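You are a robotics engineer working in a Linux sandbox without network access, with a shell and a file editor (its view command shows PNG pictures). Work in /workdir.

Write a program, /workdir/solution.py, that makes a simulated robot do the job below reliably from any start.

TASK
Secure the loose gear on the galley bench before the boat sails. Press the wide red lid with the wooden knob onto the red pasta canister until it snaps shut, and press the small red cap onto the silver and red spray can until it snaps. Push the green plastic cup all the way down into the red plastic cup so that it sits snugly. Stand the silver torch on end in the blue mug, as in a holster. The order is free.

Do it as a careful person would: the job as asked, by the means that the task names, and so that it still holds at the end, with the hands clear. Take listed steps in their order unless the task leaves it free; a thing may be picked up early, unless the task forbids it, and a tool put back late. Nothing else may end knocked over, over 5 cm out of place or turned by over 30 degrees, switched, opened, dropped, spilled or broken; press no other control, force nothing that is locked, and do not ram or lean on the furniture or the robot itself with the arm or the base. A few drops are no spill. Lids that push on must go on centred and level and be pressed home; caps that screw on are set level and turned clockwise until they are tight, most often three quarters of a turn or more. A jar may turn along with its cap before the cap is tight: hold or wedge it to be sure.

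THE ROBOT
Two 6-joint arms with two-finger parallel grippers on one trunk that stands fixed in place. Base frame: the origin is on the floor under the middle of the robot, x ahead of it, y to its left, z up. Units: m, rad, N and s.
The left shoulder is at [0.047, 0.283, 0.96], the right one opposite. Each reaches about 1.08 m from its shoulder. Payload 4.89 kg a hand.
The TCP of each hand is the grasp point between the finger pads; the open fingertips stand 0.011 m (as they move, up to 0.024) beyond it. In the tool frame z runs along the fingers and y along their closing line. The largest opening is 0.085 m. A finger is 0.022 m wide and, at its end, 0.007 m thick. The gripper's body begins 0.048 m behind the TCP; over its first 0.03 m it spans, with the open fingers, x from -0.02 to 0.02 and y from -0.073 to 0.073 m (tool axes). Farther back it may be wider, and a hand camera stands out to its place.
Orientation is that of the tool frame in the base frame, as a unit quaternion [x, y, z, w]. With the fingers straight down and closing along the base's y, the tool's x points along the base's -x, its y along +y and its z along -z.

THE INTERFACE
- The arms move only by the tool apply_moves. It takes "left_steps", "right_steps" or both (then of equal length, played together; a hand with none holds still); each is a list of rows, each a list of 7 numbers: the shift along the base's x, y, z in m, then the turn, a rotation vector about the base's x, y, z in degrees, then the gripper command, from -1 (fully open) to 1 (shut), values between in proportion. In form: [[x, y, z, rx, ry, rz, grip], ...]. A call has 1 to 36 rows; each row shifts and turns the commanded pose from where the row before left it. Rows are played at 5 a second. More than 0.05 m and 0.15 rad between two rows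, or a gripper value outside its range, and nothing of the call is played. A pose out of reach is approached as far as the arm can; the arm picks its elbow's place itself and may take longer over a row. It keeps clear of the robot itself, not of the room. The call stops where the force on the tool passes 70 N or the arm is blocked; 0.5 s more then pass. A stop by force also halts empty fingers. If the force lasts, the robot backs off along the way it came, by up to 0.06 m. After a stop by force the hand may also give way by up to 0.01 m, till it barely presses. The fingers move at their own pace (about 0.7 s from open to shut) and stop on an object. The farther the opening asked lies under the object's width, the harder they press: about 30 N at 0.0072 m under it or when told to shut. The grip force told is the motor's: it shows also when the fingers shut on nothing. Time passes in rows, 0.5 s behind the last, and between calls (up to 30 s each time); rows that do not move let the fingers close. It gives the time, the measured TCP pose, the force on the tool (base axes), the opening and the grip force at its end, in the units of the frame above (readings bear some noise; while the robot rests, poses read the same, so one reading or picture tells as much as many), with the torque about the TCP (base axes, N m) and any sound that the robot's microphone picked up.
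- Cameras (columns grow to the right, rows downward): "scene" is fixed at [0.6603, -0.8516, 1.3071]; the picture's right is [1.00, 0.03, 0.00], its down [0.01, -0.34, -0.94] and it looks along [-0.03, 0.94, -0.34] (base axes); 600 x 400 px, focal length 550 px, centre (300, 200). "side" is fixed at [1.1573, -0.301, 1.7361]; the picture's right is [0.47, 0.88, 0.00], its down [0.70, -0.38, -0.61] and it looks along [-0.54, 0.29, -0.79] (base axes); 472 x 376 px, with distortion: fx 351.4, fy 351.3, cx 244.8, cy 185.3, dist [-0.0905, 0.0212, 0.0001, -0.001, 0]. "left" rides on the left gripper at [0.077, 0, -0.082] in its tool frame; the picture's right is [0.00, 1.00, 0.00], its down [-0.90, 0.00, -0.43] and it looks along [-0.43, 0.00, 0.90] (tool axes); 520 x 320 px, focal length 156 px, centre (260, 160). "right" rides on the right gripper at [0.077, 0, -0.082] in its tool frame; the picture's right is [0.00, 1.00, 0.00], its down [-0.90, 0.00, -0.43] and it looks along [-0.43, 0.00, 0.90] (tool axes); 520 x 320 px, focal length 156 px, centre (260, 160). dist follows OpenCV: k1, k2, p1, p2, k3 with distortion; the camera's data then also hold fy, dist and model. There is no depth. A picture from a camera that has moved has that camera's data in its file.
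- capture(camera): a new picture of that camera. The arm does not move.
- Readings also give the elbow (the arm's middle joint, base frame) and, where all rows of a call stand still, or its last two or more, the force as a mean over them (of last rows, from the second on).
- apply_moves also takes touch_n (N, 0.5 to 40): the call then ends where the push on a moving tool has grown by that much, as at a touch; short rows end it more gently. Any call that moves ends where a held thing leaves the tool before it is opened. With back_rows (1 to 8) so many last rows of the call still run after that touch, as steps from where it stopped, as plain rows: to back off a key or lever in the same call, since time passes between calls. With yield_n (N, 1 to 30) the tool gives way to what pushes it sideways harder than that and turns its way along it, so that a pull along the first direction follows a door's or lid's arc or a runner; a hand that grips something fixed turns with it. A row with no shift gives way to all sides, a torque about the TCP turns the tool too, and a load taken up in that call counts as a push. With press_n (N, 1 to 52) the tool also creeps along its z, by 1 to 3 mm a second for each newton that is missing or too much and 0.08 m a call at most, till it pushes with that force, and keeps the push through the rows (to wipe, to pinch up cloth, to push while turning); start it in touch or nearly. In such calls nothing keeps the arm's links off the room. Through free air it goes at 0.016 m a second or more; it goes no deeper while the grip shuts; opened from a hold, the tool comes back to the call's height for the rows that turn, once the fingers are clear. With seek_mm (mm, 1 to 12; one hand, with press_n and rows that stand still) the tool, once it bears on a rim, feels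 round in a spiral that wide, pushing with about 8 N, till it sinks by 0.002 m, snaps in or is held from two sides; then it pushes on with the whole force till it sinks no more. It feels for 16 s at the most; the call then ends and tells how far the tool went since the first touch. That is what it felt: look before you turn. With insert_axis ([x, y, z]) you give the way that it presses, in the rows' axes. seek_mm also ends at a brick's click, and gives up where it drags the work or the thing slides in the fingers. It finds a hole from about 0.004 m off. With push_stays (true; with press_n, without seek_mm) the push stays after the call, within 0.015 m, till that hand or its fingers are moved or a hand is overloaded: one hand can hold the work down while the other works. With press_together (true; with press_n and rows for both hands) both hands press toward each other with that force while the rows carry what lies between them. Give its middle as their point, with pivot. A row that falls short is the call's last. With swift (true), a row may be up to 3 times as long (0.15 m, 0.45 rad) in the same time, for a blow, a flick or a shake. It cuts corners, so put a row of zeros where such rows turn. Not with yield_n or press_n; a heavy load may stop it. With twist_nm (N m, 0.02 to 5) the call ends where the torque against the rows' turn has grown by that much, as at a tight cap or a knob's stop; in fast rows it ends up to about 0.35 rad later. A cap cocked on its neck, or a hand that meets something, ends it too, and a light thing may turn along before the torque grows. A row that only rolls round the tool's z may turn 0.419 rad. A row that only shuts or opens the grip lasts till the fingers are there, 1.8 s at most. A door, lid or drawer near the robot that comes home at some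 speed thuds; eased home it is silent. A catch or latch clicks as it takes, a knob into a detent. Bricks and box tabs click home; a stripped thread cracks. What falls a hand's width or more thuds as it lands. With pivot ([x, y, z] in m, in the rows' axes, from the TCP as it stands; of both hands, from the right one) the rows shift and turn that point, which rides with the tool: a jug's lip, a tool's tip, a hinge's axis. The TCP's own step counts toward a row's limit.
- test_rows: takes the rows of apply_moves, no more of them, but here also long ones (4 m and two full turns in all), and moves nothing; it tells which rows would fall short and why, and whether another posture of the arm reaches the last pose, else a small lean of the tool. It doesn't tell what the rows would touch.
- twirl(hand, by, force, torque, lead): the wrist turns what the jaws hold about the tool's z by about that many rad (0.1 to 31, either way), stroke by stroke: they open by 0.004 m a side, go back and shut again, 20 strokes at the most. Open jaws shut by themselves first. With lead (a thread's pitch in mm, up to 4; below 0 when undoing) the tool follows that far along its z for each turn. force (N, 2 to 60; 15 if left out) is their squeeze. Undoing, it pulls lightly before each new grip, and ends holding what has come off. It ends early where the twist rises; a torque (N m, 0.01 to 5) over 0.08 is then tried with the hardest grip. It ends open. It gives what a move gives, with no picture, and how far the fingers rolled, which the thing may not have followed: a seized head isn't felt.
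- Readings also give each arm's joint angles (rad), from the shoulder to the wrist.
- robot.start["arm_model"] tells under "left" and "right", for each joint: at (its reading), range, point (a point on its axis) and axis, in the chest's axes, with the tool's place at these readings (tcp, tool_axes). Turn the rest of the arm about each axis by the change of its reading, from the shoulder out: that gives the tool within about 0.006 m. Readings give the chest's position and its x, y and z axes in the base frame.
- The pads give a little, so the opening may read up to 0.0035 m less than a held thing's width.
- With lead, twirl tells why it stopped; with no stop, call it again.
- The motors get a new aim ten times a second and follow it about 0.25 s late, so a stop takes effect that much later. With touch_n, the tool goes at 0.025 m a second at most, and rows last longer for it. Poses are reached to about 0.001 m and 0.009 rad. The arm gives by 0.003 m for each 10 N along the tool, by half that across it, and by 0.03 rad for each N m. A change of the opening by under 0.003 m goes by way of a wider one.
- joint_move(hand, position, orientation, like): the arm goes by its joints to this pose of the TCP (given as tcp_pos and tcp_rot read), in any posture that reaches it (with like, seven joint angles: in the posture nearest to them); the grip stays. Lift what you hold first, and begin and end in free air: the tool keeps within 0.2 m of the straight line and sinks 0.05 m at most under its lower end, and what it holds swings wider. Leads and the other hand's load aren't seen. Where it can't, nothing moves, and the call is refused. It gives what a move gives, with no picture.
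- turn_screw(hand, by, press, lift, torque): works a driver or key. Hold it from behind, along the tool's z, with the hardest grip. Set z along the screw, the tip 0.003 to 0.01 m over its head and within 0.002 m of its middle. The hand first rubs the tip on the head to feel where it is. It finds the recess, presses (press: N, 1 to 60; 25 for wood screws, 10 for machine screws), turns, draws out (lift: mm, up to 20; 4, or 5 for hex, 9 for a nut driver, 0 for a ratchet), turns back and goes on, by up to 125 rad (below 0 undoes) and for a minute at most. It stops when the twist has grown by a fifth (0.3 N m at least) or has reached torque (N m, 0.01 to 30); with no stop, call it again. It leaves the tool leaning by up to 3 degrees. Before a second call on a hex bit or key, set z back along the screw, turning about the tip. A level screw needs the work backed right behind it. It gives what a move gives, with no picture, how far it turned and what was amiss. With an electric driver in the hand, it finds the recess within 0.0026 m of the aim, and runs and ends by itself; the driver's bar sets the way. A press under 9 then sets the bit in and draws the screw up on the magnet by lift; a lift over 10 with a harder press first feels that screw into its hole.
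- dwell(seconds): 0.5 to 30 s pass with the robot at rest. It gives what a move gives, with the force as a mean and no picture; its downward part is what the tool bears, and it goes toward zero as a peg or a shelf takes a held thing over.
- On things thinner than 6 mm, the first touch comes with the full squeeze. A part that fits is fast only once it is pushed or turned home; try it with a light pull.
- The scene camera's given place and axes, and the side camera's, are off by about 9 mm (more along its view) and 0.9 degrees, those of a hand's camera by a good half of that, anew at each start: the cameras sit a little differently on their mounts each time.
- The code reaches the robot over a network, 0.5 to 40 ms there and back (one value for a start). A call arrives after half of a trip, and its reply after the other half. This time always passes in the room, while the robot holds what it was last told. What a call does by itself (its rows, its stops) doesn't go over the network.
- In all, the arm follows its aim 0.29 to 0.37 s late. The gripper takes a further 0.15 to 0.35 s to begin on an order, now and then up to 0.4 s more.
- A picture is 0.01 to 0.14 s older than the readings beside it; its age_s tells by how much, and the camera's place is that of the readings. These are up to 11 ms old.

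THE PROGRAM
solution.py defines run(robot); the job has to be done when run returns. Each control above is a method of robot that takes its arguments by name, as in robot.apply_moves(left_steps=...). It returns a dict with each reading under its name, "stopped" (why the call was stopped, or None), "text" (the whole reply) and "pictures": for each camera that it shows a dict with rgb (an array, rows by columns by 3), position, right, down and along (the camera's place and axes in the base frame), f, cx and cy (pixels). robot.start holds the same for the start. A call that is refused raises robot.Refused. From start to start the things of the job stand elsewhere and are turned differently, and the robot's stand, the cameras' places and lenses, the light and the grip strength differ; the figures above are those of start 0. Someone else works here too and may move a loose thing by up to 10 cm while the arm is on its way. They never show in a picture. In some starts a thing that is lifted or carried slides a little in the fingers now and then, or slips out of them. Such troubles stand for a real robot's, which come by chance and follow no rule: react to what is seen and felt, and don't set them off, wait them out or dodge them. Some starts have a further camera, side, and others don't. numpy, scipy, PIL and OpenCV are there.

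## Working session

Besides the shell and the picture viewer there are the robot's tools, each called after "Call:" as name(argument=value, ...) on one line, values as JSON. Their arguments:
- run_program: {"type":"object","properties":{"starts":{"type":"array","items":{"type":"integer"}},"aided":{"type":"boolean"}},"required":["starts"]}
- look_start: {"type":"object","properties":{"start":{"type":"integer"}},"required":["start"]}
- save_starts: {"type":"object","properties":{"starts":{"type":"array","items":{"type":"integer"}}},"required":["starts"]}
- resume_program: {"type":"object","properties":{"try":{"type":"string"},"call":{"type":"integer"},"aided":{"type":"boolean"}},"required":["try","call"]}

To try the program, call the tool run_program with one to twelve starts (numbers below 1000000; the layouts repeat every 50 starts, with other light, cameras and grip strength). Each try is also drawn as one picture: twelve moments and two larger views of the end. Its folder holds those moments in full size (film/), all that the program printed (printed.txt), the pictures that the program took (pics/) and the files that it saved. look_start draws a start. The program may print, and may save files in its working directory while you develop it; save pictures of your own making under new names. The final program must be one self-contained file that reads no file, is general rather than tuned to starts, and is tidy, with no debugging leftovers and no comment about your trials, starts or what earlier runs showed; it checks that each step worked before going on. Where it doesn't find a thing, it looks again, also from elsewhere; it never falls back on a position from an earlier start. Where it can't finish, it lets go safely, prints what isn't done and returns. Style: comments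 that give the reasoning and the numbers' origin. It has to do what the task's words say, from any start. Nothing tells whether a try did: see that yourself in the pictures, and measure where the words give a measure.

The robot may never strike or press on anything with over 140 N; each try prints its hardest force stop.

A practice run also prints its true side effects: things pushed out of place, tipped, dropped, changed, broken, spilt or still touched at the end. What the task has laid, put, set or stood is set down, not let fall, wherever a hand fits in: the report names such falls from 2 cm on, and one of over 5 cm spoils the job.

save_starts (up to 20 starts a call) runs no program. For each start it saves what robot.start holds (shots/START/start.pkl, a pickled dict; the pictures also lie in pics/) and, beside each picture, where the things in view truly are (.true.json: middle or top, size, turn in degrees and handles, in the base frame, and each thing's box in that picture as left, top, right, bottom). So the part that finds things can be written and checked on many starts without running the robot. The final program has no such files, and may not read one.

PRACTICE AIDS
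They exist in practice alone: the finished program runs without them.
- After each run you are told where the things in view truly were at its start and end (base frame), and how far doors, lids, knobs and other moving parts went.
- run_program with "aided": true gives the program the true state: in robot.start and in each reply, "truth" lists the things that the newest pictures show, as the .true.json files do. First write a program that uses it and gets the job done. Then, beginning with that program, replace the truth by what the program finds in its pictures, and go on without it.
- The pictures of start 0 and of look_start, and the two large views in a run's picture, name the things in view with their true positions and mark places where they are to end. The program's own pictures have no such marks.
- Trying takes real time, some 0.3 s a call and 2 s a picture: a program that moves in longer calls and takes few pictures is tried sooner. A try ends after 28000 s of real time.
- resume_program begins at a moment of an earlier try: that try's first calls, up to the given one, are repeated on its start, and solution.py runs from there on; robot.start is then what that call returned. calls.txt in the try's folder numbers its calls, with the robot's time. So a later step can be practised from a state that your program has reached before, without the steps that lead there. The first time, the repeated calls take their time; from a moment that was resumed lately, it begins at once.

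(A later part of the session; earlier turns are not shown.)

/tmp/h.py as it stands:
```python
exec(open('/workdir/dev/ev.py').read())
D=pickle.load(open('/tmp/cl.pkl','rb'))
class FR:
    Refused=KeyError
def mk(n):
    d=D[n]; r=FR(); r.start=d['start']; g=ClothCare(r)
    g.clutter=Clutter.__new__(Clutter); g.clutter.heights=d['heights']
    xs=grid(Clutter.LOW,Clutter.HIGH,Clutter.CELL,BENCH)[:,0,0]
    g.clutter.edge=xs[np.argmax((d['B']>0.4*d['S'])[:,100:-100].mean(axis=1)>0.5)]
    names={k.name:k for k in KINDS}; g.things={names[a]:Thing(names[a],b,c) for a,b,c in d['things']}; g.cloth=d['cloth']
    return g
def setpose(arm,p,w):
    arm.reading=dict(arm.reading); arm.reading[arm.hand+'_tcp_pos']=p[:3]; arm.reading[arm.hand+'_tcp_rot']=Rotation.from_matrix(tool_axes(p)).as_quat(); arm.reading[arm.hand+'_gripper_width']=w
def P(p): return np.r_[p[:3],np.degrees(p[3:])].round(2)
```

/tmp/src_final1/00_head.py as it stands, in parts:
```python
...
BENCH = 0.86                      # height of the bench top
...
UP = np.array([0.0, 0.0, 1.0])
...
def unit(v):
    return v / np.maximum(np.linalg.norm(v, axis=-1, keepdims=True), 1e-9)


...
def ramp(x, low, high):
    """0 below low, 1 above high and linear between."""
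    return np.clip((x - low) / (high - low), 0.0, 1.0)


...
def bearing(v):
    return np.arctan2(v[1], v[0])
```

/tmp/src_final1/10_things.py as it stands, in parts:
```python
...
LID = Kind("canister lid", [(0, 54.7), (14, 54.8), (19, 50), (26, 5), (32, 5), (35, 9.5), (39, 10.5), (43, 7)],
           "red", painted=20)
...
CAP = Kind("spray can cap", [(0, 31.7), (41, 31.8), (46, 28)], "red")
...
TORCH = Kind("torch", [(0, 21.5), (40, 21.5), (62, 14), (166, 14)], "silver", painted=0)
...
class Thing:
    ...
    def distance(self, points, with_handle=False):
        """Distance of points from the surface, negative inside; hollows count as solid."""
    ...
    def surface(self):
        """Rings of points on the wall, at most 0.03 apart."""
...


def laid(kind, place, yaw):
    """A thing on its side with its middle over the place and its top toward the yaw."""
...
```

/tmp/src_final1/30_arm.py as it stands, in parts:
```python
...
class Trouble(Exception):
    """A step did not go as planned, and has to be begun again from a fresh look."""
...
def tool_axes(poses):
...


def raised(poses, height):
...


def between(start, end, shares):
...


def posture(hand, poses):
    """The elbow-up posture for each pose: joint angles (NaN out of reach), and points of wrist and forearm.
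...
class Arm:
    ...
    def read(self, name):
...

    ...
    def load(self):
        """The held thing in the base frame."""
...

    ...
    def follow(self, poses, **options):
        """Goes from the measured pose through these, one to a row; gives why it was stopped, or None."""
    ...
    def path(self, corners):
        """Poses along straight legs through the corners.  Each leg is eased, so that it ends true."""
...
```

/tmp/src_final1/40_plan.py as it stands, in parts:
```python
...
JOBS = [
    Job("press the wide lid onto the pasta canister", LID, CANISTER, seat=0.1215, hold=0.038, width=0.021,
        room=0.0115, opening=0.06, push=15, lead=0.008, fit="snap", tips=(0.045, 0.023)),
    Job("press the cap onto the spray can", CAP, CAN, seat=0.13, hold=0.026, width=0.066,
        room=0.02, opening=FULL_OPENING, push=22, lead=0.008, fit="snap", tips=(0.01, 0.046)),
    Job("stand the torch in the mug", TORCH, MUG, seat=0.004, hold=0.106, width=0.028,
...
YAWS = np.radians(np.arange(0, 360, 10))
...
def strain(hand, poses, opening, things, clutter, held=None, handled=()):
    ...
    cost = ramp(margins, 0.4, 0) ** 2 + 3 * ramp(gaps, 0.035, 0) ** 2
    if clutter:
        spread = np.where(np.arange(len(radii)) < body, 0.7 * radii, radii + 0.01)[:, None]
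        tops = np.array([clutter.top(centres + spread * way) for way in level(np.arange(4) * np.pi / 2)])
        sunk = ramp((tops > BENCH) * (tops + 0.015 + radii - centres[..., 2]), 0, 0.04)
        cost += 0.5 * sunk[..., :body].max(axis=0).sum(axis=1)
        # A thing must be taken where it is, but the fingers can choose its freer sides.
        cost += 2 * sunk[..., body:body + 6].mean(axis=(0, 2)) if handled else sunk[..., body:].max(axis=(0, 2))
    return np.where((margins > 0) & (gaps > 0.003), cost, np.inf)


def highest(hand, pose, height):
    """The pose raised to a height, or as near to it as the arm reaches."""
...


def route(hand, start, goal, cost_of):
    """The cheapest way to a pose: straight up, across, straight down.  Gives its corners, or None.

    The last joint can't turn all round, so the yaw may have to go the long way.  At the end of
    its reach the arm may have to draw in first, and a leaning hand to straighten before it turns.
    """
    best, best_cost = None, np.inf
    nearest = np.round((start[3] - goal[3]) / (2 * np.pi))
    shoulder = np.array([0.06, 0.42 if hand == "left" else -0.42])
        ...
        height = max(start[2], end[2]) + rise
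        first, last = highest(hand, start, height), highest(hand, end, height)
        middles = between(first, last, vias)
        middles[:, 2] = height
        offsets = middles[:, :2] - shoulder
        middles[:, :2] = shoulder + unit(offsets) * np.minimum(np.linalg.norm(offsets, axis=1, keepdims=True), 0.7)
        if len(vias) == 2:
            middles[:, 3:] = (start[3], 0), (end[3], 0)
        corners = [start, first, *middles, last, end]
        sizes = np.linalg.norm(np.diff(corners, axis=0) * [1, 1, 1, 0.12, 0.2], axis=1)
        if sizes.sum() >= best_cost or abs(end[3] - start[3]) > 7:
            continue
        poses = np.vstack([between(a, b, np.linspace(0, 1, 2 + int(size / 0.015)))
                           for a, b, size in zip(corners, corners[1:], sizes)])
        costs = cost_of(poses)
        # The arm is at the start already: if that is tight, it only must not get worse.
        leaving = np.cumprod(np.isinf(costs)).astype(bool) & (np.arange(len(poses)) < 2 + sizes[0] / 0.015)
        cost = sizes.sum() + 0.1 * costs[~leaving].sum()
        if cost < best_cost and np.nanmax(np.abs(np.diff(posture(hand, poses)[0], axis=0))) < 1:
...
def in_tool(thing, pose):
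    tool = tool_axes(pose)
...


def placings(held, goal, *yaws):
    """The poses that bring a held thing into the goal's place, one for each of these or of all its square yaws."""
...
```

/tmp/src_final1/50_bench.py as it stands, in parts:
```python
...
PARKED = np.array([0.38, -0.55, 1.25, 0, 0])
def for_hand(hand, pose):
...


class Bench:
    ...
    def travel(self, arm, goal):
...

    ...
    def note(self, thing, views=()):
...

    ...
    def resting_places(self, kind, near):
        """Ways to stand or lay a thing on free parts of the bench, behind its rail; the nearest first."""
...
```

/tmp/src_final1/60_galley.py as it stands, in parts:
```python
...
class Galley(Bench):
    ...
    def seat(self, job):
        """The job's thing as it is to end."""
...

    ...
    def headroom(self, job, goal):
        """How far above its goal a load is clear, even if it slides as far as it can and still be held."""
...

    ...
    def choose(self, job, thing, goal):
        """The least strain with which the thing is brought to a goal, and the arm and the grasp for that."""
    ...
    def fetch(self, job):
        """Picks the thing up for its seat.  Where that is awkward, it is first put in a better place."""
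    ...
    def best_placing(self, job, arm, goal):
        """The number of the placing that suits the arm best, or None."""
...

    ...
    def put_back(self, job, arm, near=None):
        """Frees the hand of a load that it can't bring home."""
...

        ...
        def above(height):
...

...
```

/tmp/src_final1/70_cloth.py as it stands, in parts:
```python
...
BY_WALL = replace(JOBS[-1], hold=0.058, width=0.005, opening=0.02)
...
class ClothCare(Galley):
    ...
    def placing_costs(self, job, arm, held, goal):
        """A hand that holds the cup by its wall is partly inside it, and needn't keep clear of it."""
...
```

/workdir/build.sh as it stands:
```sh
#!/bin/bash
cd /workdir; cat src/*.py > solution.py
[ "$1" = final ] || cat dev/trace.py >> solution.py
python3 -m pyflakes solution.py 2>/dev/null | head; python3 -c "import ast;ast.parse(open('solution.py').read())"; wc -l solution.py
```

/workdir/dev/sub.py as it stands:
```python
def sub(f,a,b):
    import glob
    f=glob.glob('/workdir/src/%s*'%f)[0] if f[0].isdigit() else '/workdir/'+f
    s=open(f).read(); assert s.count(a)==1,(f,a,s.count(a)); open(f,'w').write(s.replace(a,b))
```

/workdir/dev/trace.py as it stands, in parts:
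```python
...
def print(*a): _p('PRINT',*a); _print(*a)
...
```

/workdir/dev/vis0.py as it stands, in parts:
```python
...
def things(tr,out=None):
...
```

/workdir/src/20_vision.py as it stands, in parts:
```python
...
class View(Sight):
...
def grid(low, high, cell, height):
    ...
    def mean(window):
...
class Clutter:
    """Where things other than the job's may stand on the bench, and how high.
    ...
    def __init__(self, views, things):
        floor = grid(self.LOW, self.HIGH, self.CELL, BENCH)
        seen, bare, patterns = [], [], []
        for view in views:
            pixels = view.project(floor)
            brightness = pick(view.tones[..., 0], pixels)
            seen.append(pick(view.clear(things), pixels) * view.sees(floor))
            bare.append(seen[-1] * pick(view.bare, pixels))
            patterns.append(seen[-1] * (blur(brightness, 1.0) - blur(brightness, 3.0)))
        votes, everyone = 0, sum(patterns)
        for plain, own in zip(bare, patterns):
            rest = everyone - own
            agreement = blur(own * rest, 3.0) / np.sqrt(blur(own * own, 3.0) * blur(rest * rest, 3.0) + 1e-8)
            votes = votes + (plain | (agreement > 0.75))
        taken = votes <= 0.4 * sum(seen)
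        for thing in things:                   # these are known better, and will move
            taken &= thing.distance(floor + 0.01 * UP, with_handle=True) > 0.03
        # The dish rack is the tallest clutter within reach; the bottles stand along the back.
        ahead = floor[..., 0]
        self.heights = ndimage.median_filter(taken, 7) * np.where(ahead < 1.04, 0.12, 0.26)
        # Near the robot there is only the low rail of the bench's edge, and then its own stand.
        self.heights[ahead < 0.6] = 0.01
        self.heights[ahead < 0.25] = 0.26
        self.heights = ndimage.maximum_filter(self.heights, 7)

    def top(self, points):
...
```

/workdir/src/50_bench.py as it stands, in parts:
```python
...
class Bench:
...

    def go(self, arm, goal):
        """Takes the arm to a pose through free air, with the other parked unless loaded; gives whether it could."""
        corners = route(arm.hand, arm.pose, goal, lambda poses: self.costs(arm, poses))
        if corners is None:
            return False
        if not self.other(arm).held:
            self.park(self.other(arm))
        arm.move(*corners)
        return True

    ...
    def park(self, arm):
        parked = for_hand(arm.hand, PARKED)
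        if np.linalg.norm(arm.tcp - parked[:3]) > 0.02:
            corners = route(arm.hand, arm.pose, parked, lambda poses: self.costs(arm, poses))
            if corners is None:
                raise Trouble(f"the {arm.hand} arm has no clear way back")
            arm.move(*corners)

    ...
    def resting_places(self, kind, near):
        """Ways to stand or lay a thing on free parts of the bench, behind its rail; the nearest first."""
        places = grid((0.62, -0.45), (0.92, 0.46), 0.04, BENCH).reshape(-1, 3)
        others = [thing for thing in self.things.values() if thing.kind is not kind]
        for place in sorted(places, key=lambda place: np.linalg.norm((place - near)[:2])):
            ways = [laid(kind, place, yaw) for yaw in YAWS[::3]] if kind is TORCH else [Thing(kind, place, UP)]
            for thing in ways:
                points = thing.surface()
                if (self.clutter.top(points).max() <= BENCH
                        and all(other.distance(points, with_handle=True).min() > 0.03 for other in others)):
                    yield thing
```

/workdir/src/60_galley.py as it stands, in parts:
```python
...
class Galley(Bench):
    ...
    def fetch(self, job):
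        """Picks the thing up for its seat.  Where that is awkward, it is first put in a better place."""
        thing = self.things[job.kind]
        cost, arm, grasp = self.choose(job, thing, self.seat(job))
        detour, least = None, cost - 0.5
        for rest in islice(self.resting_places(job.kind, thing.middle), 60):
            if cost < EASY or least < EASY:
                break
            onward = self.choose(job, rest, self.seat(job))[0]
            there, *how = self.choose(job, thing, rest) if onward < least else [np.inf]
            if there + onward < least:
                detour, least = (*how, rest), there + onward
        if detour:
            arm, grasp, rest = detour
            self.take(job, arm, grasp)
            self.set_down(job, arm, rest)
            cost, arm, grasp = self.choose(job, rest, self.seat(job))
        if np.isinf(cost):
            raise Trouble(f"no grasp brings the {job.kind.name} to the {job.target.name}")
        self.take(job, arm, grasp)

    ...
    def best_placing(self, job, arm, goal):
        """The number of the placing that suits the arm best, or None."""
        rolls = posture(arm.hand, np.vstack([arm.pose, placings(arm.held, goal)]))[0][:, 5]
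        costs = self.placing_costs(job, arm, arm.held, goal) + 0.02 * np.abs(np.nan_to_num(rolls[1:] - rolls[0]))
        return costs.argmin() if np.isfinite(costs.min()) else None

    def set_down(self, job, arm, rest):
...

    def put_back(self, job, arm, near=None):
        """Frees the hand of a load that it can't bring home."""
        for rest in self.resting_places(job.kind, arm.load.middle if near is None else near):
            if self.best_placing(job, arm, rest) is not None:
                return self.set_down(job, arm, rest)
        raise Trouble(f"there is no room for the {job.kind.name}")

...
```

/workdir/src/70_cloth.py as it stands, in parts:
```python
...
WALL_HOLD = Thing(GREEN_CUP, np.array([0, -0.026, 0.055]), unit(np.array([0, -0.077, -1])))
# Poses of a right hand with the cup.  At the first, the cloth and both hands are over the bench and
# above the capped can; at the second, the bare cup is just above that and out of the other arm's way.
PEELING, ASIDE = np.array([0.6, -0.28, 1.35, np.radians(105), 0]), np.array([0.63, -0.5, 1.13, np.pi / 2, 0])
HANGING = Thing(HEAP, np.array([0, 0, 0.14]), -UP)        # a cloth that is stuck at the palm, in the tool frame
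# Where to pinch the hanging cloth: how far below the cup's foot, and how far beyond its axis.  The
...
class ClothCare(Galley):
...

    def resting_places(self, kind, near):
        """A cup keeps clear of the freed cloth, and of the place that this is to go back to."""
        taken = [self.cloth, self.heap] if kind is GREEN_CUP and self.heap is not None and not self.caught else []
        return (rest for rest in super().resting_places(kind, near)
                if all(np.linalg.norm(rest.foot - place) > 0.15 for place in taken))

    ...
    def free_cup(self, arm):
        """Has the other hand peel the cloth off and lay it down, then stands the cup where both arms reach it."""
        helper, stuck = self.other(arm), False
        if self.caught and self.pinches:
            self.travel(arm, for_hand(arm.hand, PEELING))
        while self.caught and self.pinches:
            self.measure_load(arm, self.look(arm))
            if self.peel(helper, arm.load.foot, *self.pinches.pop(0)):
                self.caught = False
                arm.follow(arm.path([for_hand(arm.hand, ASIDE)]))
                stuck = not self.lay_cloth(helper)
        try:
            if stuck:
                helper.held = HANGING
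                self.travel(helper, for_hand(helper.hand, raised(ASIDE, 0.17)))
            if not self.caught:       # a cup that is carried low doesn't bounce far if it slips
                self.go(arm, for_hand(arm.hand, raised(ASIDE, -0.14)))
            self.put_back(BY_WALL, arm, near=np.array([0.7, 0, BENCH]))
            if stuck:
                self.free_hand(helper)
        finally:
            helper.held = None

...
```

```bash
cd /workdir; cat > /tmp/e1.py <<'E'
exec(open('/workdir/dev/sub.py').read())
sub('20','''        taken = votes <= 0.4 * sum(seen)
''','''        taken = votes <= 0.4 * sum(seen)
        # The bench's front edge: the nearest line across the middle 0.9 m that is mostly free.
        self.edge = floor[np.argmax(taken[:, np.abs(floor[0, :, 1]) < 0.45].mean(axis=1) < 0.5), 0, 0]
''')
sub('40','''    return np.where((margins > 0) & (gaps > 0.003), cost, np.inf)
''','''    if clutter and held and not handled:
        cost += exposure(poses[:, :3] + tool_axes(poses) @ held.middle, things, clutter)
    return np.where((margins > 0) & (gaps > 0.003), cost, np.inf)


def exposure(places, things, clutter):
    """How ill it would be if a load slipped at these places: it could go over an edge, or hit something.

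    A falling torch topples by its own length, 0.166 m.  The bench's ends are over 0.6 m to the sides.
    """
    cost = 0.6 * np.maximum(ramp(places[:, 0] - clutter.edge, 0.17, 0), ramp(np.abs(places[:, 1]), 0.43, 0.6))
    for thing in things:
        cost += 0.2 * ramp(np.linalg.norm((places - thing.middle)[:, :2], axis=1) - thing.kind.radius, 0.09, 0.02)
    return cost + 0.2 * (clutter.top(places) > BENCH + 0.02)
''')
s=open('src/40_plan.py').read()
a=s.index('def route('); b=s.index('        corners = [start, first, *middles, last, end]')
s=s[:a]+'''def crossings(hand, first, last, height):
    """Ways across from one pose to another, each as its corners between the two."""
    def draw_in(shares):
        middles, shoulder = between(first, last, shares), [0.06, 0.42 if hand == "left" else -0.42]
        offsets = middles[:, :2] - shoulder
        middles[:, :2] = shoulder + unit(offsets) * np.minimum(np.linalg.norm(offsets, axis=1, keepdims=True), 0.7)
        middles[:, 2] = height
        return middles

    yield []
    # At the end of its reach the arm may have to draw in first, and a leaning hand to straighten before it turns.
    yield draw_in([0.5])
    yield np.c_[draw_in([0.2, 0.8])[:, :3], [first[3], last[3]], [0, 0]]
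    # A bow away from the bench's front edge.
    for ahead in (0.62, 0.68, 0.74):
        middles = between(first, last, [0.12, 0.8])
        if middles[:, 0].min() < ahead:
            yield np.c_[np.maximum(middles[:, 0], ahead), middles[:, 1:]]


def route(hand, start, goal, cost_of):
    """The cheapest way to a pose: straight up, across, straight down.  Gives its corners, or None."""
    best, best_cost = None, np.inf
    nearest = np.round((start[3] - goal[3]) / (2 * np.pi))
    ways = []
    # The last joint can't turn all round, so the yaw may have to go the long way.
    for turns, rise in product((0, 1, -1), (0, 0.03, 0.06, 0.1, 0.15)):
        end = goal + [0, 0, 0, 2 * np.pi * (nearest + turns), 0]
        height = max(start[2], end[2]) + rise
        first, last = highest(hand, start, height), highest(hand, end, height)
        if abs(end[3] - start[3]) < 7:
            ways += [[start, first, *middles, last, end] for middles in crossings(hand, first, last, height)]
    for corners in ways:
'''+s[b:].replace('''        corners = [start, first, *middles, last, end]
''','',1).replace("if sizes.sum() >= best_cost or abs(end[3] - start[3]) > 7:","if sizes.sum() >= best_cost:")
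open('src/40_plan.py','w').write(s)

sub('50','''    def go(self, arm, goal):
        """Takes the arm to a pose through free air, with the other parked unless loaded; gives whether it could."""
        corners = route(arm.hand, arm.pose, goal, lambda poses: self.costs(arm, poses))
''','''    def way_to(self, arm, goal):
        return route(arm.hand, arm.pose, goal, lambda poses: self.costs(arm, poses))

    def go(self, arm, goal):
        """Takes the arm to a pose through free air, with the other parked unless loaded; gives whether it could."""
        corners = self.way_to(arm, goal)
''')
sub('50','''            corners = route(arm.hand, arm.pose, parked, lambda poses: self.costs(arm, poses))
''','''            corners = self.way_to(arm, parked)
''')
sub('50','''    def resting_places(self, kind, near):
        """Ways to stand or lay a thing on free parts of the bench, behind its rail; the nearest first."""
''','''    def resting_places(self, kind, near, on_side=False):
        """Ways to stand or lay a thing on free parts of the bench, behind its rail; the nearest first.

        The torch always lies; the others stand, and may also lie if that is asked for.
        """
''')
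sub('50','''            ways = [laid(kind, place, yaw) for yaw in YAWS[::3]] if kind is TORCH else [Thing(kind, place, UP)]
''','''            ways = [] if kind is TORCH else [Thing(kind, place, UP)]
            ways += [laid(kind, place, yaw) for yaw in YAWS[::3] if on_side or kind is TORCH]
''')
sub('60','''islice(self.resting_places(job.kind, thing.middle), 60)''','''islice(self.resting_places(job.kind, thing.middle, on_side=thing.axis[2] < 0.5), 60)''')
sub('60','''        """The number of the placing that suits the arm best, or None."""
        rolls = posture(arm.hand, np.vstack([arm.pose, placings(arm.held, goal)]))[0][:, 5]
        costs = self.placing_costs(job, arm, arm.held, goal) + 0.02 * np.abs(np.nan_to_num(rolls[1:] - rolls[0]))
        return costs.argmin() if np.isfinite(costs.min()) else None
''','''        """The number of the placing that suits the arm best among those that it has a way to, or None."""
        poses = placings(arm.held, goal)
        rolls = posture(arm.hand, np.vstack([arm.pose, poses]))[0][:, 5]
        costs = self.placing_costs(job, arm, arm.held, goal) + 0.02 * np.abs(np.nan_to_num(rolls[1:] - rolls[0]))
        return next((way for way in np.argsort(costs)[:6]
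                     if np.isfinite(costs[way]) and self.way_to(arm, raised(poses[way], self.headroom(job, goal)))), None)
''')
sub('60','''    def put_back(self, job, arm, near=None):
        """Frees the hand of a load that it can't bring home."""
        for rest in self.resting_places(job.kind, arm.load.middle if near is None else near):
''','''    def put_back(self, job, arm):
        """Stands the load on the bench nearby.  What was picked up lying may have to be laid down again."""
        for rest in chain(*(self.resting_places(job.kind, arm.load.middle, on_side) for on_side in (False, True))):
''')
sub('70','''    def resting_places(self, kind, near):''','''    def resting_places(self, kind, near, on_side=False):''')
sub('70','''super().resting_places(kind, near)''','''super().resting_places(kind, near, on_side)''')
sub('70','''# Poses of a right hand with the cup.  At the first, the cloth and both hands are over the bench and
# above the capped can; at the second, the bare cup is just above that and out of the other arm's way.
PEELING, ASIDE = np.array([0.6, -0.28, 1.35, np.radians(105), 0]), np.array([0.63, -0.5, 1.13, np.pi / 2, 0])
''','''# Poses of a right hand.  At the first, the cloth and both hands are over the bench and above the capped
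# can.  At the second, whose x counts from the bench's edge, the bare cup is just above that can and out
# of the other arm's way.  At the third, so is a cloth that hangs from the hand.
PEELING, ASIDE, WAITING = np.array([(0.6, -0.28, 1.35, np.radians(105), 0), (0.17, -0.38, 1.13, np.pi / 2, 0),
                                    (0.63, -0.5, 1.3, np.pi / 2, 0)])
''')
sub('70','''then stands the cup where both arms reach it."""''','''then stands the cup on the bench."""''')
sub('70','''                arm.follow(arm.path([for_hand(arm.hand, ASIDE)]))''','''                arm.follow(arm.path([for_hand(arm.hand, ASIDE + [self.clutter.edge, 0, 0, 0, 0])]))''')
sub('70','''                self.travel(helper, for_hand(helper.hand, raised(ASIDE, 0.17)))
            if not self.caught:       # a cup that is carried low doesn't bounce far if it slips
                self.go(arm, for_hand(arm.hand, raised(ASIDE, -0.14)))
            self.put_back(BY_WALL, arm, near=np.array([0.7, 0, BENCH]))
''','''                self.travel(helper, for_hand(helper.hand, WAITING))
            self.put_back(BY_WALL, arm)
''')
E
python3 /tmp/e1.py; ./build.sh; awk 'length>120' src/*.py
cat > /tmp/t2.py <<'E'
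exec(open('/tmp/h.py').read())
ims=[]
for n in D:
    g=mk(n); floor=grid(Clutter.LOW,Clutter.HIGH,Clutter.CELL,BENCH)
    im=np.zeros(floor.shape[:2]+(3,),np.uint8); im[...,1]=(D[n]['B']>0.4*D[n]['S'])*100; im[...,2]=np.clip(g.clutter.heights*500,0,255)
    for t in g.things.values(): im[t.distance(floor+0.02*UP)<0.0]=200
    for job,col in zip(JOBS,[(255,0,255),(0,200,255),(255,255,0),(0,255,0)]):
        th=g.things[job.kind]; c,arm,gr=g.choose(job,th,g.seat(job))
        if arm is None: print(n,job.kind.name,'none'); g.things[job.kind]=g.seat(job); continue
        del g.things[job.kind]; arm.held=in_tool(th,gr); arm.width=job.width; setpose(arm,raised(gr,g.headroom(job,th)),job.width)
        t=time.time(); way=g.best_placing(job,arm,g.seat(job)); t=time.time()-t
        if way is None: print(n,job.kind.name,'noway %.2f'%c)
        else:
            goal=raised(placings(arm.held,g.seat(job))[way],g.headroom(job,g.seat(job))); r=g.way_to(arm,goal)
            ps=arm.path(r); m=ps[:,:3]+tool_axes(ps)@arm.held.middle
            px=((m[:,:2]-Clutter.LOW)/Clutter.CELL)[:,::-1].astype(np.int32); cv2.polylines(im,[px],False,col,1)
            print(n,job.kind.name,arm.hand,'%.2f'%c,'t %.1f'%t,len(r),'rows',len(ps),'z %.2f/%.2f'%(ps[:,2].max(),goal[2]))
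        arm.held=None; g.things[job.kind]=g.seat(job)
    im=im[::-1,::-1].copy(); cv2.putText(im,'%d'%n,(5,20),0,0.6,(255,255,255)); ims.append(im[:240])
cv2.imwrite('v/c.png',np.vstack([np.hstack(ims[i:i+4]) for i in range(0,len(ims),4)]))
E
time python3 /tmp/t2.py | paste - - - -
```

```text
1861 solution.py
                     if np.isfinite(costs[way]) and self.way_to(arm, raised(poses[way], self.headroom(job, goal)))), None)
1009 canister lid right 0.04 t 0.1 4 rows 21 z 1.10/1.07	1009 spray can cap left 0.05 t 0.1 4 rows 13 z 1.07/1.07	1009 torch right 0.72 t 0.3 6 rows 34 z 1.11/1.11	1009 green cup left 0.03 t 0.1 4 rows 16 z 1.08/1.08
1007 canister lid right 0.00 t 0.1 4 rows 20 z 1.10/1.07	1007 spray can cap left 0.05 t 0.1 6 rows 23 z 1.07/1.07	1007 torch right 2.13 t 0.4 6 rows 31 z 1.11/1.11	1007 green cup left 0.04 t 0.1 4 rows 17 z 1.08/1.08
299 canister lid right 0.01 t 0.1 4 rows 26 z 1.10/1.07	299 spray can cap left 0.00 t 0.2 4 rows 15 z 1.07/1.07	299 torch left 0.44 t 0.4 6 rows 30 z 1.11/1.11	299 green cup left 0.16 t 0.1 4 rows 18 z 1.08/1.08
287 canister lid right 0.00 t 0.1 4 rows 19 z 1.10/1.07	287 spray can cap left 0.05 t 0.1 4 rows 19 z 1.07/1.07	287 torch right 0.75 t 0.2 4 rows 29 z 1.11/1.11	287 green cup left 0.05 t 0.1 4 rows 26 z 1.23/1.08
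272 canister lid right 0.00 t 0.1 4 rows 19 z 1.10/1.07	272 spray can cap left 0.10 t 0.1 4 rows 14 z 1.07/1.07	272 torch left 0.67 t 0.2 6 rows 33 z 1.11/1.11	272 green cup left 0.05 t 0.1 4 rows 21 z 1.11/1.08
268 canister lid right 0.00 t 0.1 4 rows 18 z 1.10/1.07	268 spray can cap left 0.09 t 0.1 4 rows 15 z 1.07/1.07	268 torch left 0.63 t 0.3 4 rows 25 z 1.11/1.11	268 green cup right 1.70 t 0.1 4 rows 23 z 1.14/1.08
253 canister lid right 0.01 t 0.1 4 rows 28 z 1.10/1.07	253 spray can cap left 0.08 t 0.1 4 rows 13 z 1.07/1.07	253 torch right 0.49 t 0.2 6 rows 33 z 1.11/1.11	253 green cup left 0.04 t 0.0 4 rows 19 z 1.11/1.08
294 canister lid right 0.00 t 0.1 4 rows 19 z 1.10/1.07	294 spray can cap left 0.00 t 0.2 6 rows 23 z 1.07/1.07	294 torch right 5.74 t 0.2 6 rows 52 z 1.10/1.10	294 green cup left 0.04 t 0.1 4 rows 21 z 1.11/1.08
292 canister lid right 0.01 t 0.1 4 rows 20 z 1.10/1.07	292 spray can cap left 0.01 t 0.0 4 rows 14 z 1.07/1.07	292 torch left 0.71 t 0.3 6 rows 32 z 1.11/1.11	292 green cup left 0.28 t 0.0 4 rows 18 z 1.11/1.08
274 canister lid right 0.00 t 0.1 4 rows 19 z 1.10/1.07	274 spray can cap left 0.09 t 0.1 6 rows 23 z 1.07/1.07	274 torch none	274 green cup left 0.01 t 0.0 4 rows 20 z 1.11/1.08
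262 canister lid right 0.09 t 0.1 4 rows 20 z 1.10/1.07	262 spray can cap left 0.00 t 0.0 4 rows 15 z 1.07/1.07	262 torch left 0.51 t 0.3 6 rows 30 z 1.11/1.11	262 green cup left 0.47 t 0.1 4 rows 24 z 1.11/1.08
250 canister lid right 0.01 t 0.1 4 rows 29 z 1.10/1.07	250 spray can cap left 0.06 t 0.1 4 rows 13 z 1.07/1.07	250 torch right 0.47 t 0.2 6 rows 33 z 1.11/1.11	250 green cup left 0.04 t 0.0 4 rows 19 z 1.11/1.08
248 canister lid right 0.00 t 0.1 4 rows 20 z 1.10/1.07	248 spray can cap left 0.00 t 0.2 4 rows 15 z 1.07/1.07	248 torch left 0.63 t 0.2 6 rows 35 z 1.11/1.11	248 green cup left 0.04 t 0.0 4 rows 18 z 1.11/1.08
247 canister lid right 0.03 t 0.2 6 rows 25 z 1.10/1.07	247 spray can cap left 0.00 t 0.1 4 rows 15 z 1.07/1.07	247 torch left 0.55 t 0.3 6 rows 31 z 1.11/1.11	247 green cup left 0.05 t 0.0 4 rows 16 z 1.11/1.08
246 canister lid right 0.07 t 0.1 4 rows 21 z 1.10/1.07	246 spray can cap left 0.02 t 0.1 4 rows 13 z 1.07/1.07	246 torch left 0.69 t 0.2 6 rows 36 z 1.11/1.11	246 green cup left 0.05 t 0.0 4 rows 17 z 1.11/1.08
245 canister lid right 0.00 t 0.1 4 rows 20 z 1.10/1.07	245 spray can cap left 0.05 t 0.1 6 rows 26 z 1.07/1.07	245 torch left 0.72 t 0.2 6 rows 50 z 1.14/1.11	245 green cup left 0.10 t 0.0 4 rows 20 z 1.11/1.08
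real	0m26.728s
user	0m26.660s
sys	0m0.260s
```

View /workdir/v/c.png

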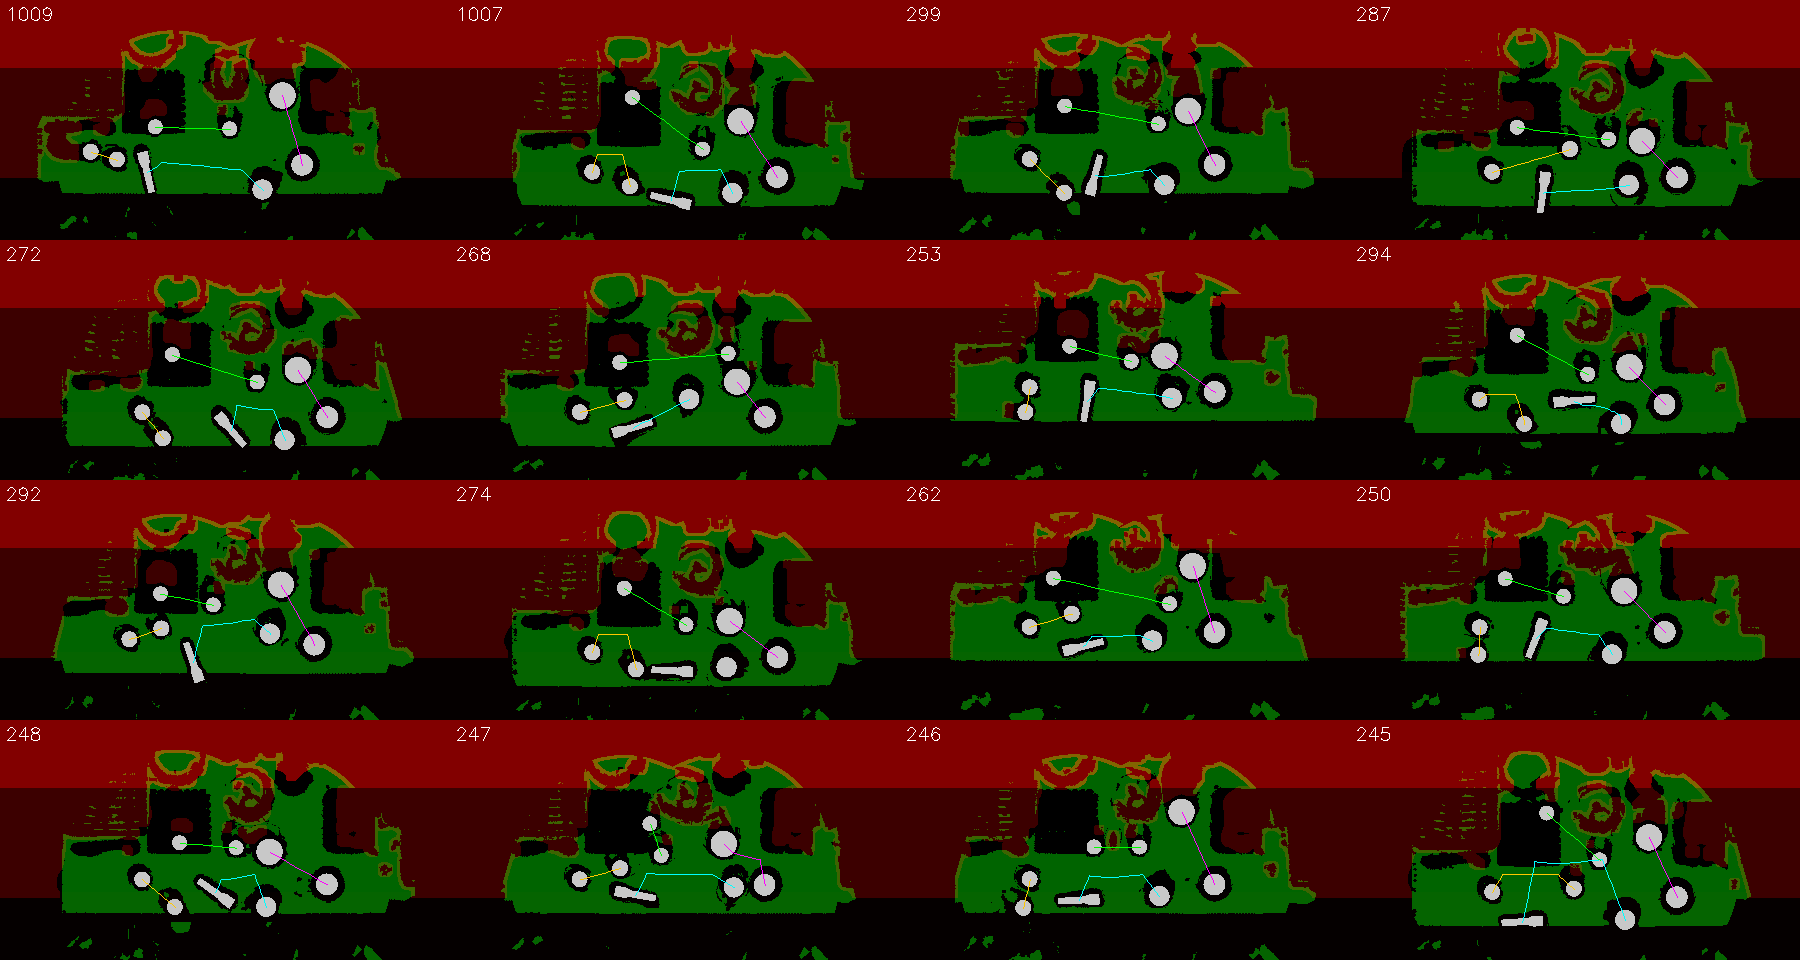

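```bash
cd /workdir; python3 - <<'E'
exec(open('/workdir/dev/sub.py').read())
sub('60','''        return next((way for way in np.argsort(costs)[:6]
                     if np.isfinite(costs[way]) and self.way_to(arm, raised(poses[way], self.headroom(job, goal)))), None)
''','''        above = raised(poses, self.headroom(job, goal))
        return next((k for k in np.argsort(costs)[:6] if np.isfinite(costs[k]) and self.way_to(arm, above[k])), None)
''')
E
./build.sh; awk 'length>120' src/*.py
cat > /tmp/t3.py <<'E'
exec(open('/tmp/h.py').read())
rng=np.random.default_rng(0)
class Stop(Exception): pass
def sim(g,job,th):
    """kinematic dry run of fetch/put: gives a trace"""
    out=[]
    def take(job,arm,gr):
        t=g.things.pop(job.kind); arm.held=in_tool(t,gr); arm.width=job.width
        out.append('take %s %s'%(arm.hand[0],np.degrees(gr[3:]).round()))
        setpose(arm,for_hand(arm.hand,PARKED),job.opening); h=arm.held; arm.held=None; g.things[job.kind]=t
        clear=t.surface()[:,2].max()-gr[2]+0.026
        ok=g.way_to(arm,highest(arm.hand,raised(gr,clear+0.012),gr[2]+clear+0.07))
        if not ok: g.failed.append(gr); raise Trouble('no way in')
        del g.things[job.kind]; arm.held=h
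        setpose(arm,raised(gr,g.headroom(job,t)),job.width)
    def set_down(job,arm,rest):
        if g.best_placing(job,arm,rest) is None: raise Trouble('cant set')
        out.append('down %s'%('up' if rest.upright else 'side')); arm.held=None; g.note(rest)
    g.take=take; g.set_down=set_down; g.things[job.kind]=th
    for k in range(10):
        try:
            if not g.holder: g.fetch(job)
            if g.best_placing(job,g.holder,g.seat(job)) is not None: return True,out
            g.put_back(job,g.holder)
        except Trouble as e: out.append(str(e)[:22])
    return False,out
g=mk(1007); g.things[LID]=g.seat(JOBS[0]); print(sim(g,JOBS[1],laid(CAP,np.array([.6,.285]),np.radians(-105))))
for it in range(60):
    n=list(D)[it%16]; g=mk(n); j=[1,3,2][it%3]; job=JOBS[j]
    for jj in JOBS[:j]: g.things[jj.kind]=g.seat(jj)
    a,b=g.things.pop(job.kind).middle,g.things[job.target].middle
    while True:
        p=a+rng.random()*(b-a)+rng.normal(size=3)*0.06; th=laid(job.kind,p,rng.random()*6.28); pts=th.surface()
        if pts[:,0].min()>g.clutter.edge-0.02 and all(t.distance(pts).min()>0.002 for t in g.things.values()) and g.clutter.top(th.middle)<BENCH+0.02: break
    t=time.time(); ok,out=sim(g,job,th)
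    if not ok or len(out)>1: print(n,job.kind.name,p[:2],round(np.degrees(bearing(th.axis))),ok,'%.0fs'%(time.time()-t),out[:8])
E
timeout 280 python3 /tmp/t3.py
```

```text
1861 solution.py
```

```bash
cd /workdir; nproc; (OMP_NUM_THREADS=1 timeout 900 python3 -u /tmp/t3.py > /tmp/t3.txt 2>&1 &) ; sleep 75; cat /tmp/t3.txt
```

```text
2
(True, ['take l [-105.    7.]', 'down side', 'take l [  0. -45.]'])
268 torch [0.7365 0.0839] -60 True 3s ['take l [-60.   0.]', 'down side', 'take l [  0. -22.]']
262 green cup [ 0.7537 -0.019 ] -98 False 52s ['no grasp brings the gr', 'no grasp brings the gr', 'no grasp brings the gr', 'no grasp brings the gr', 'no grasp brings the gr', 'no grasp brings the gr', 'no grasp brings the gr', 'no grasp brings the gr']
```

Call:
run_program(starts=[312,322,337,344,309,345], aided=true)

```text
start 312: the program ran to its end; ended at 783 s after 351 calls; force stops 0; side effects: none; picture: runs/079_start312/film.png
truly, at the start (base frame, m): canister middle [0.953, -0.273, 0.927], turned -114.0 degrees; penetrating oil can middle [0.763, 0.211, 0.941], turned -7.0 degrees; plastic cup middle [0.904, 0.285, 0.911], turned 71.0 degrees; spare beaker top [0.803, -0.181, 0.864], turned -177.0 degrees; torch middle [0.63, 0.166, 0.882], turned 102.0 degrees; mug blue top [0.657, -0.112, 0.864], turned 16.0 degrees; enamel mug middle [0.671, -0.108, 0.9], turned 16.0 degrees; lid middle [0.69, -0.36, 0.882], turned -90.0 degrees; lid middle [0.71, 0.38, 0.883], turned -90.0 degrees; plastic cup middle [0.803, -0.181, 0.91], turned -177.0 degrees
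truly, at the end (base frame, m): canister middle [0.953, -0.273, 0.927], turned -113.0 degrees; penetrating oil can middle [0.763, 0.211, 0.941], turned -7.0 degrees; plastic cup middle [0.803, -0.18, 0.954], turned -68.0 degrees; spare beaker top [0.803, -0.18, 0.864], turned -177.0 degrees; torch middle [0.653, -0.107, 0.946], turned -61.0 degrees; mug blue top [0.657, -0.112, 0.864], turned 16.0 degrees; lid middle [0.763, 0.211, 1.013], turned -100.0 degrees; dish cloth middle [0.94, 0.229, 0.877]; enamel mug middle [0.671, -0.108, 0.9], turned 16.0 degrees; cereal bowl middle [1.0, -0.06, 0.894], turned -90.0 degrees; plastic cup middle [0.803, -0.18, 0.91], turned -177.0 degrees; dish brush middle [0.82, 0.535, 0.88], turned -79.0 degrees
truly, parts that move: top drawer unit drawer slides from 0 (shut) to 475 (open) mm: 0 at the start, 0 to 0 on the way, 0 at the end; spray bottle trigger turns from 0 (shut) to 20 (open) degrees: -0 at the start, -0 to -0 on the way, -0 at the end; kitchen scale tare button slides from 0 (shut) to 2 (open) mm: -0 at the start, -0 to -0 on the way, -0 at the end; second drawer unit drawer slides from 0 (shut) to 475 (open) mm: 0 at the start, 0 to 0 on the way, 0 at the end; third drawer unit drawer slides from 0 (shut) to 475 (open) mm: 0 at the start, 0 to 0 on the way, 0 at the end; pan locker door turns from 0 (shut) to 108 (open) degrees: 0 at the start, 0 to 0 on the way, 0 at the end
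Beginning again: the left hand lost its hold.
Beginning again: the left arm was stopped: stopped in row 5 (left hand): the force on the tool changed by as much as was asked; the commanded pose now lies on the row's line, as far along as the tool got.
Beginning again: the dish cloth has caught on the green cup.
Beginning again: the left hand lost its hold.
Beginning again: the left arm was stopped: stopped in row 5 (left hand): the force on the tool changed by as much as was asked; the commanded pose now lies on the row's line, as far along as the tool got.
Beginning again: the left arm was stopped: stopped in row 5 (left hand): the force on the tool changed by as much as was asked; the commanded pose now lies on the row's line, as far along as the tool got.
Beginning again: the left arm was stopped: stopped in row 3 (left hand): the force on the tool changed by as much as was asked; the commanded pose now lies on the row's line, as far along as the tool got.

start 322: the program ran to its end; ended at 527 s after 236 calls; force stops 0; side effects: none; picture: runs/079_start322/film.png
truly, at the start (base frame, m): canister middle [0.778, -0.293, 0.927], turned 26.0 degrees; penetrating oil can middle [0.505, 0.248, 0.941], turned 33.0 degrees; plastic cup middle [0.84, 0.209, 0.911], turned -51.0 degrees; spare beaker top [0.73, -0.13, 0.864], turned 49.0 degrees; torch middle [0.536, -0.026, 0.882], turned 40.0 degrees; mug blue top [0.498, -0.24, 0.864], turned -106.0 degrees; enamel mug middle [0.494, -0.255, 0.9], turned -106.0 degrees; lid middle [0.59, -0.41, 0.882], turned -90.0 degrees; lid middle [0.61, 0.33, 0.883], turned -90.0 degrees; plastic cup middle [0.73, -0.13, 0.91], turned 49.0 degrees
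truly, at the end (base frame, m): canister middle [0.779, -0.295, 0.927], turned 26.0 degrees; penetrating oil can middle [0.506, 0.248, 0.941], turned 32.0 degrees; plastic cup middle [0.73, -0.13, 0.955], turned 114.0 degrees; spare beaker top [0.73, -0.13, 0.864], turned 49.0 degrees; torch middle [0.498, -0.238, 0.946], turned -81.0 degrees; mug blue top [0.498, -0.24, 0.864], turned -106.0 degrees; dish cloth middle [0.845, 0.181, 0.874]; dish brush middle [0.735, 0.47, 0.88], turned -88.0 degrees; dish rack middle [0.985, 0.465, 0.923], turned 0.0 degrees; lid middle [0.506, 0.248, 1.013], turned -110.0 degrees; side plate middle [1.087, 0.19, 0.87], turned -90.0 degrees; top drawer unit drawer middle [0.689, 0.405, 0.743], slid to 0.0 (shut 0.0, open 0.475)
truly, parts that move: top drawer unit drawer slides from 0 (shut) to 475 (open) mm: 0 at the start, 0 to 0 on the way, 0 at the end; spray bottle trigger turns from 0 (shut) to 20 (open) degrees: -0 at the start, -0 to -0 on the way, -0 at the end; kitchen scale tare button slides from 0 (shut) to 2 (open) mm: -0 at the start, -0 to -0 on the way, -0 at the end; pan locker door turns from 0 (shut) to 108 (open) degrees: 0 at the start, 0 to 0 on the way, 0 at the end
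Beginning again: the right hand lost its hold.
Beginning again: the dish cloth has caught on the green cup.

start 337: the program ran to its end; ended at 480 s after 216 calls; force stops 0; side effects: none; picture: runs/079_start337/film.png
truly, at the start (base frame, m): canister middle [0.734, -0.27, 0.927], turned 46.0 degrees; penetrating oil can middle [0.701, 0.018, 0.941], turned -75.0 degrees; plastic cup middle [0.788, 0.23, 0.911], turned 99.0 degrees; spare beaker top [0.741, -0.136, 0.864], turned -176.0 degrees; torch middle [0.528, 0.126, 0.882], turned -8.0 degrees; mug blue top [0.561, -0.218, 0.864], turned -127.0 degrees; enamel mug middle [0.552, -0.23, 0.9], turned -127.0 degrees; lid middle [0.59, -0.41, 0.882], turned -90.0 degrees; lid middle [0.61, 0.33, 0.883], turned -90.0 degrees; plastic cup middle [0.741, -0.136, 0.91], turned -176.0 degrees
truly, at the end (base frame, m): canister middle [0.733, -0.27, 0.927], turned 46.0 degrees; penetrating oil can middle [0.701, 0.016, 0.941], turned -73.0 degrees; plastic cup middle [0.742, -0.138, 0.954], turned -22.0 degrees; spare beaker top [0.742, -0.138, 0.864], turned -175.0 degrees; torch middle [0.561, -0.219, 0.946], turned 109.0 degrees; mug blue top [0.561, -0.218, 0.864], turned -127.0 degrees; lid middle [0.701, 0.016, 1.013], turned -121.0 degrees; dish cloth middle [0.851, 0.184, 0.877]; plastic cup middle [0.742, -0.138, 0.91], turned -175.0 degrees; cereal bowl middle [0.9, -0.11, 0.894], turned -90.0 degrees; dish brush middle [0.735, 0.47, 0.88], turned -88.0 degrees; lid middle [0.733, -0.27, 1.003], turned -80.0 degrees; side plate middle [1.087, 0.19, 0.87], turned -90.0 degrees; teaspoon middle [0.995, -0.1, 0.867], turned -85.0 degrees; enamel mug middle [0.552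, -0.23, 0.9], turned -127.0 degrees
truly, parts that move: top drawer unit drawer slides from 0 (shut) to 475 (open) mm: 0 at the start, 0 to 0 on the way, 0 at the end; spray bottle trigger turns from 0 (shut) to 20 (open) degrees: -0 at the start, -0 to -0 on the way, -0 at the end; kitchen scale tare button slides from 0 (shut) to 2 (open) mm: -0 at the start, -0 to -0 on the way, -0 at the end
Beginning again: the dish cloth has caught on the green cup.

start 344: the program ran to its end; ended at 589 s after 257 calls; force stops 0; side effects: none; picture: runs/079_start344/film.png
truly, at the start (base frame, m): canister middle [0.789, -0.22, 0.927], turned 144.0 degrees; penetrating oil can middle [0.563, 0.201, 0.941], turned 150.0 degrees; plastic cup middle [0.916, 0.229, 0.911], turned -151.0 degrees; spare beaker top [0.761, -0.053, 0.864], turned -178.0 degrees; torch middle [0.653, 0.003, 0.882], turned 92.0 degrees; mug blue top [0.563, -0.186, 0.864], turned 92.0 degrees; lid middle [0.66, 0.38, 0.883], turned -90.0 degrees; enamel mug middle [0.562, -0.171, 0.9], turned 92.0 degrees; lid middle [0.64, -0.36, 0.882], turned -90.0 degrees
truly, at the end (base frame, m): canister middle [0.789, -0.22, 0.927], turned 144.0 degrees; penetrating oil can middle [0.564, 0.2, 0.941], turned 150.0 degrees; plastic cup middle [0.761, -0.054, 0.954], turned 1.0 degrees; spare beaker top [0.761, -0.055, 0.864], turned -178.0 degrees; torch middle [0.564, -0.188, 0.946], turned 117.0 degrees; mug blue top [0.563, -0.186, 0.864], turned 92.0 degrees; dish cloth middle [0.898, 0.221, 0.878]; lid middle [0.564, 0.2, 1.013], turned -111.0 degrees; dish brush middle [0.785, 0.52, 0.88], turned -88.0 degrees; dish rack middle [1.035, 0.515, 0.923], turned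 0.0 degrees; plastic cup middle [0.761, -0.055, 0.91], turned -178.0 degrees; side plate middle [1.137, 0.24, 0.87], turned -90.0 degrees; cereal bowl middle [0.95, -0.06, 0.894], turned -90.0 degrees; top drawer unit drawer middle [0.739, 0.455, 0.743], slid to 0.0 (shut 0.0, open 0.475)
truly, parts that move: top drawer unit drawer slides from 0 (shut) to 475 (open) mm: 0 at the start, 0 to 0 on the way, 0 at the end; spray bottle trigger turns from 0 (shut) to 20 (open) degrees: -0 at the start, -0 to -0 on the way, -0 at the end; kitchen scale tare button slides from 0 (shut) to 2 (open) mm: -0 at the start, -0 to -0 on the way, -0 at the end
Beginning again: the dish cloth has caught on the green cup.
Beginning again: the green cup is not where it was.

start 309: the program ran to its end; ended at 265 s after 129 calls; force stops 0; side effects: none; picture: runs/079_start309/film.png
truly, at the start (base frame, m): canister middle [0.916, -0.231, 0.927], turned 4.0 degrees; penetrating oil can middle [0.69, 0.534, 0.941], turned -15.0 degrees; plastic cup middle [0.79, 0.276, 0.911], turned -142.0 degrees; spare beaker top [0.783, -0.021, 0.864], turned 39.0 degrees; torch middle [0.61, 0.311, 0.882], turned 12.0 degrees; mug blue top [0.541, -0.152, 0.864], turned -62.0 degrees; lid middle [0.66, 0.43, 0.883], turned -90.0 degrees; kettle lid middle [0.775, -0.767, 1.045], turned -90.0 degrees
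truly, at the end (base frame, m): canister middle [0.917, -0.233, 0.927], turned 4.0 degrees; penetrating oil can middle [0.689, 0.535, 0.941], turned -15.0 degrees; plastic cup middle [0.783, -0.022, 0.954], turned -172.0 degrees; spare beaker top [0.783, -0.022, 0.864], turned 39.0 degrees; torch middle [0.544, -0.155, 0.946], turned 129.0 degrees; mug blue top [0.541, -0.152, 0.864], turned -62.0 degrees; lid middle [0.917, -0.233, 1.003], turned -81.0 degrees; plastic cup middle [0.783, -0.022, 0.91], turned 39.0 degrees; cereal bowl middle [0.95, -0.01, 0.894], turned -90.0 degrees; funnel middle [1.065, -0.18, 0.922], turned -90.0 degrees; teaspoon middle [1.045, 0.0, 0.867], turned -85.0 degrees; enamel mug middle [0.548, -0.165, 0.9], turned -62.0 degrees; lid middle [1.19, -0.085, 1.07], turned -90.0 degrees; flask cup middle [1.19, -0.18, 1.092], turned -90.0 degrees; spray bottle trigger middle [1.167, -0.256, 1.085], turned to -0.0 degrees (shut 0.0, open 20.0); kitchen scale middle [0.89, -0.395, 0.869], turned -90.0 degrees
truly, parts that move: top drawer unit drawer slides from 0 (shut) to 475 (open) mm: 0 at the start, 0 to 0 on the way, 0 at the end; spray bottle trigger turns from 0 (shut) to 20 (open) degrees: -0 at the start, -0 to -0 on the way, -0 at the end; kitchen scale tare button slides from 0 (shut) to 2 (open) mm: -0 at the start, -0 to -0 on the way, -0 at the end

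start 345: the program ran to its end; ended at 304 s after 149 calls; force stops 0; side effects: none; picture: runs/079_start345/film.png
truly, at the start (base frame, m): canister middle [0.828, -0.298, 0.927], turned -103.0 degrees; penetrating oil can middle [0.623, 0.002, 0.941], turned -109.0 degrees; plastic cup middle [0.925, 0.111, 0.911], turned -27.0 degrees; spare beaker top [0.738, -0.101, 0.864], turned 127.0 degrees; torch middle [0.49, 0.207, 0.882], turned -88.0 degrees; mug blue top [0.499, -0.204, 0.864], turned 56.0 degrees; enamel mug middle [0.507, -0.192, 0.9], turned 56.0 degrees; lid middle [0.59, -0.41, 0.882], turned -90.0 degrees; plastic cup middle [0.738, -0.101, 0.91], turned 127.0 degrees; lid middle [0.61, 0.33, 0.883], turned -90.0 degrees
truly, at the end (base frame, m): canister middle [0.828, -0.298, 0.927], turned -103.0 degrees; penetrating oil can middle [0.623, 0.002, 0.941], turned -109.0 degrees; plastic cup middle [0.736, -0.101, 0.954], turned -24.0 degrees; spare beaker top [0.737, -0.101, 0.864], turned 126.0 degrees; torch middle [0.496, -0.203, 0.946], turned -41.0 degrees; mug blue top [0.499, -0.204, 0.864], turned 56.0 degrees; lid middle [0.828, -0.298, 1.003], turned -77.0 degrees; plastic cup middle [0.737, -0.101, 0.91], turned 126.0 degrees; lid middle [0.623, 0.002, 1.013], turned -120.0 degrees; cereal bowl middle [0.9, -0.11, 0.894], turned -90.0 degrees; enamel mug middle [0.507, -0.192, 0.9], turned 56.0 degrees; teaspoon middle [0.995, -0.1, 0.867], turned -85.0 degrees; funnel middle [1.015, -0.28, 0.922], turned -90.0 degrees; lid middle [1.14, -0.185, 1.07], turned -90.0 degrees; flask cup middle [1.14, -0.28, 1.092], turned -90.0 degrees; kitchen scale middle [0.84, -0.495, 0.869], turned -90.0 degrees
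truly, parts that move: top drawer unit drawer slides from 0 (shut) to 475 (open) mm: 0 at the start, 0 to 0 on the way, 0 at the end; spray bottle trigger turns from 0 (shut) to 20 (open) degrees: -0 at the start, -0 to -0 on the way, -0 at the end; kitchen scale tare button slides from 0 (shut) to 2 (open) mm: -0 at the start, -0 to -0 on the way, -0 at the end; dial turns from 0 (shut) to 355 (open) degrees: 0 at the start, 0 to 0 on the way, 0 at the end
Beginning again: the left hand lost its hold.
```

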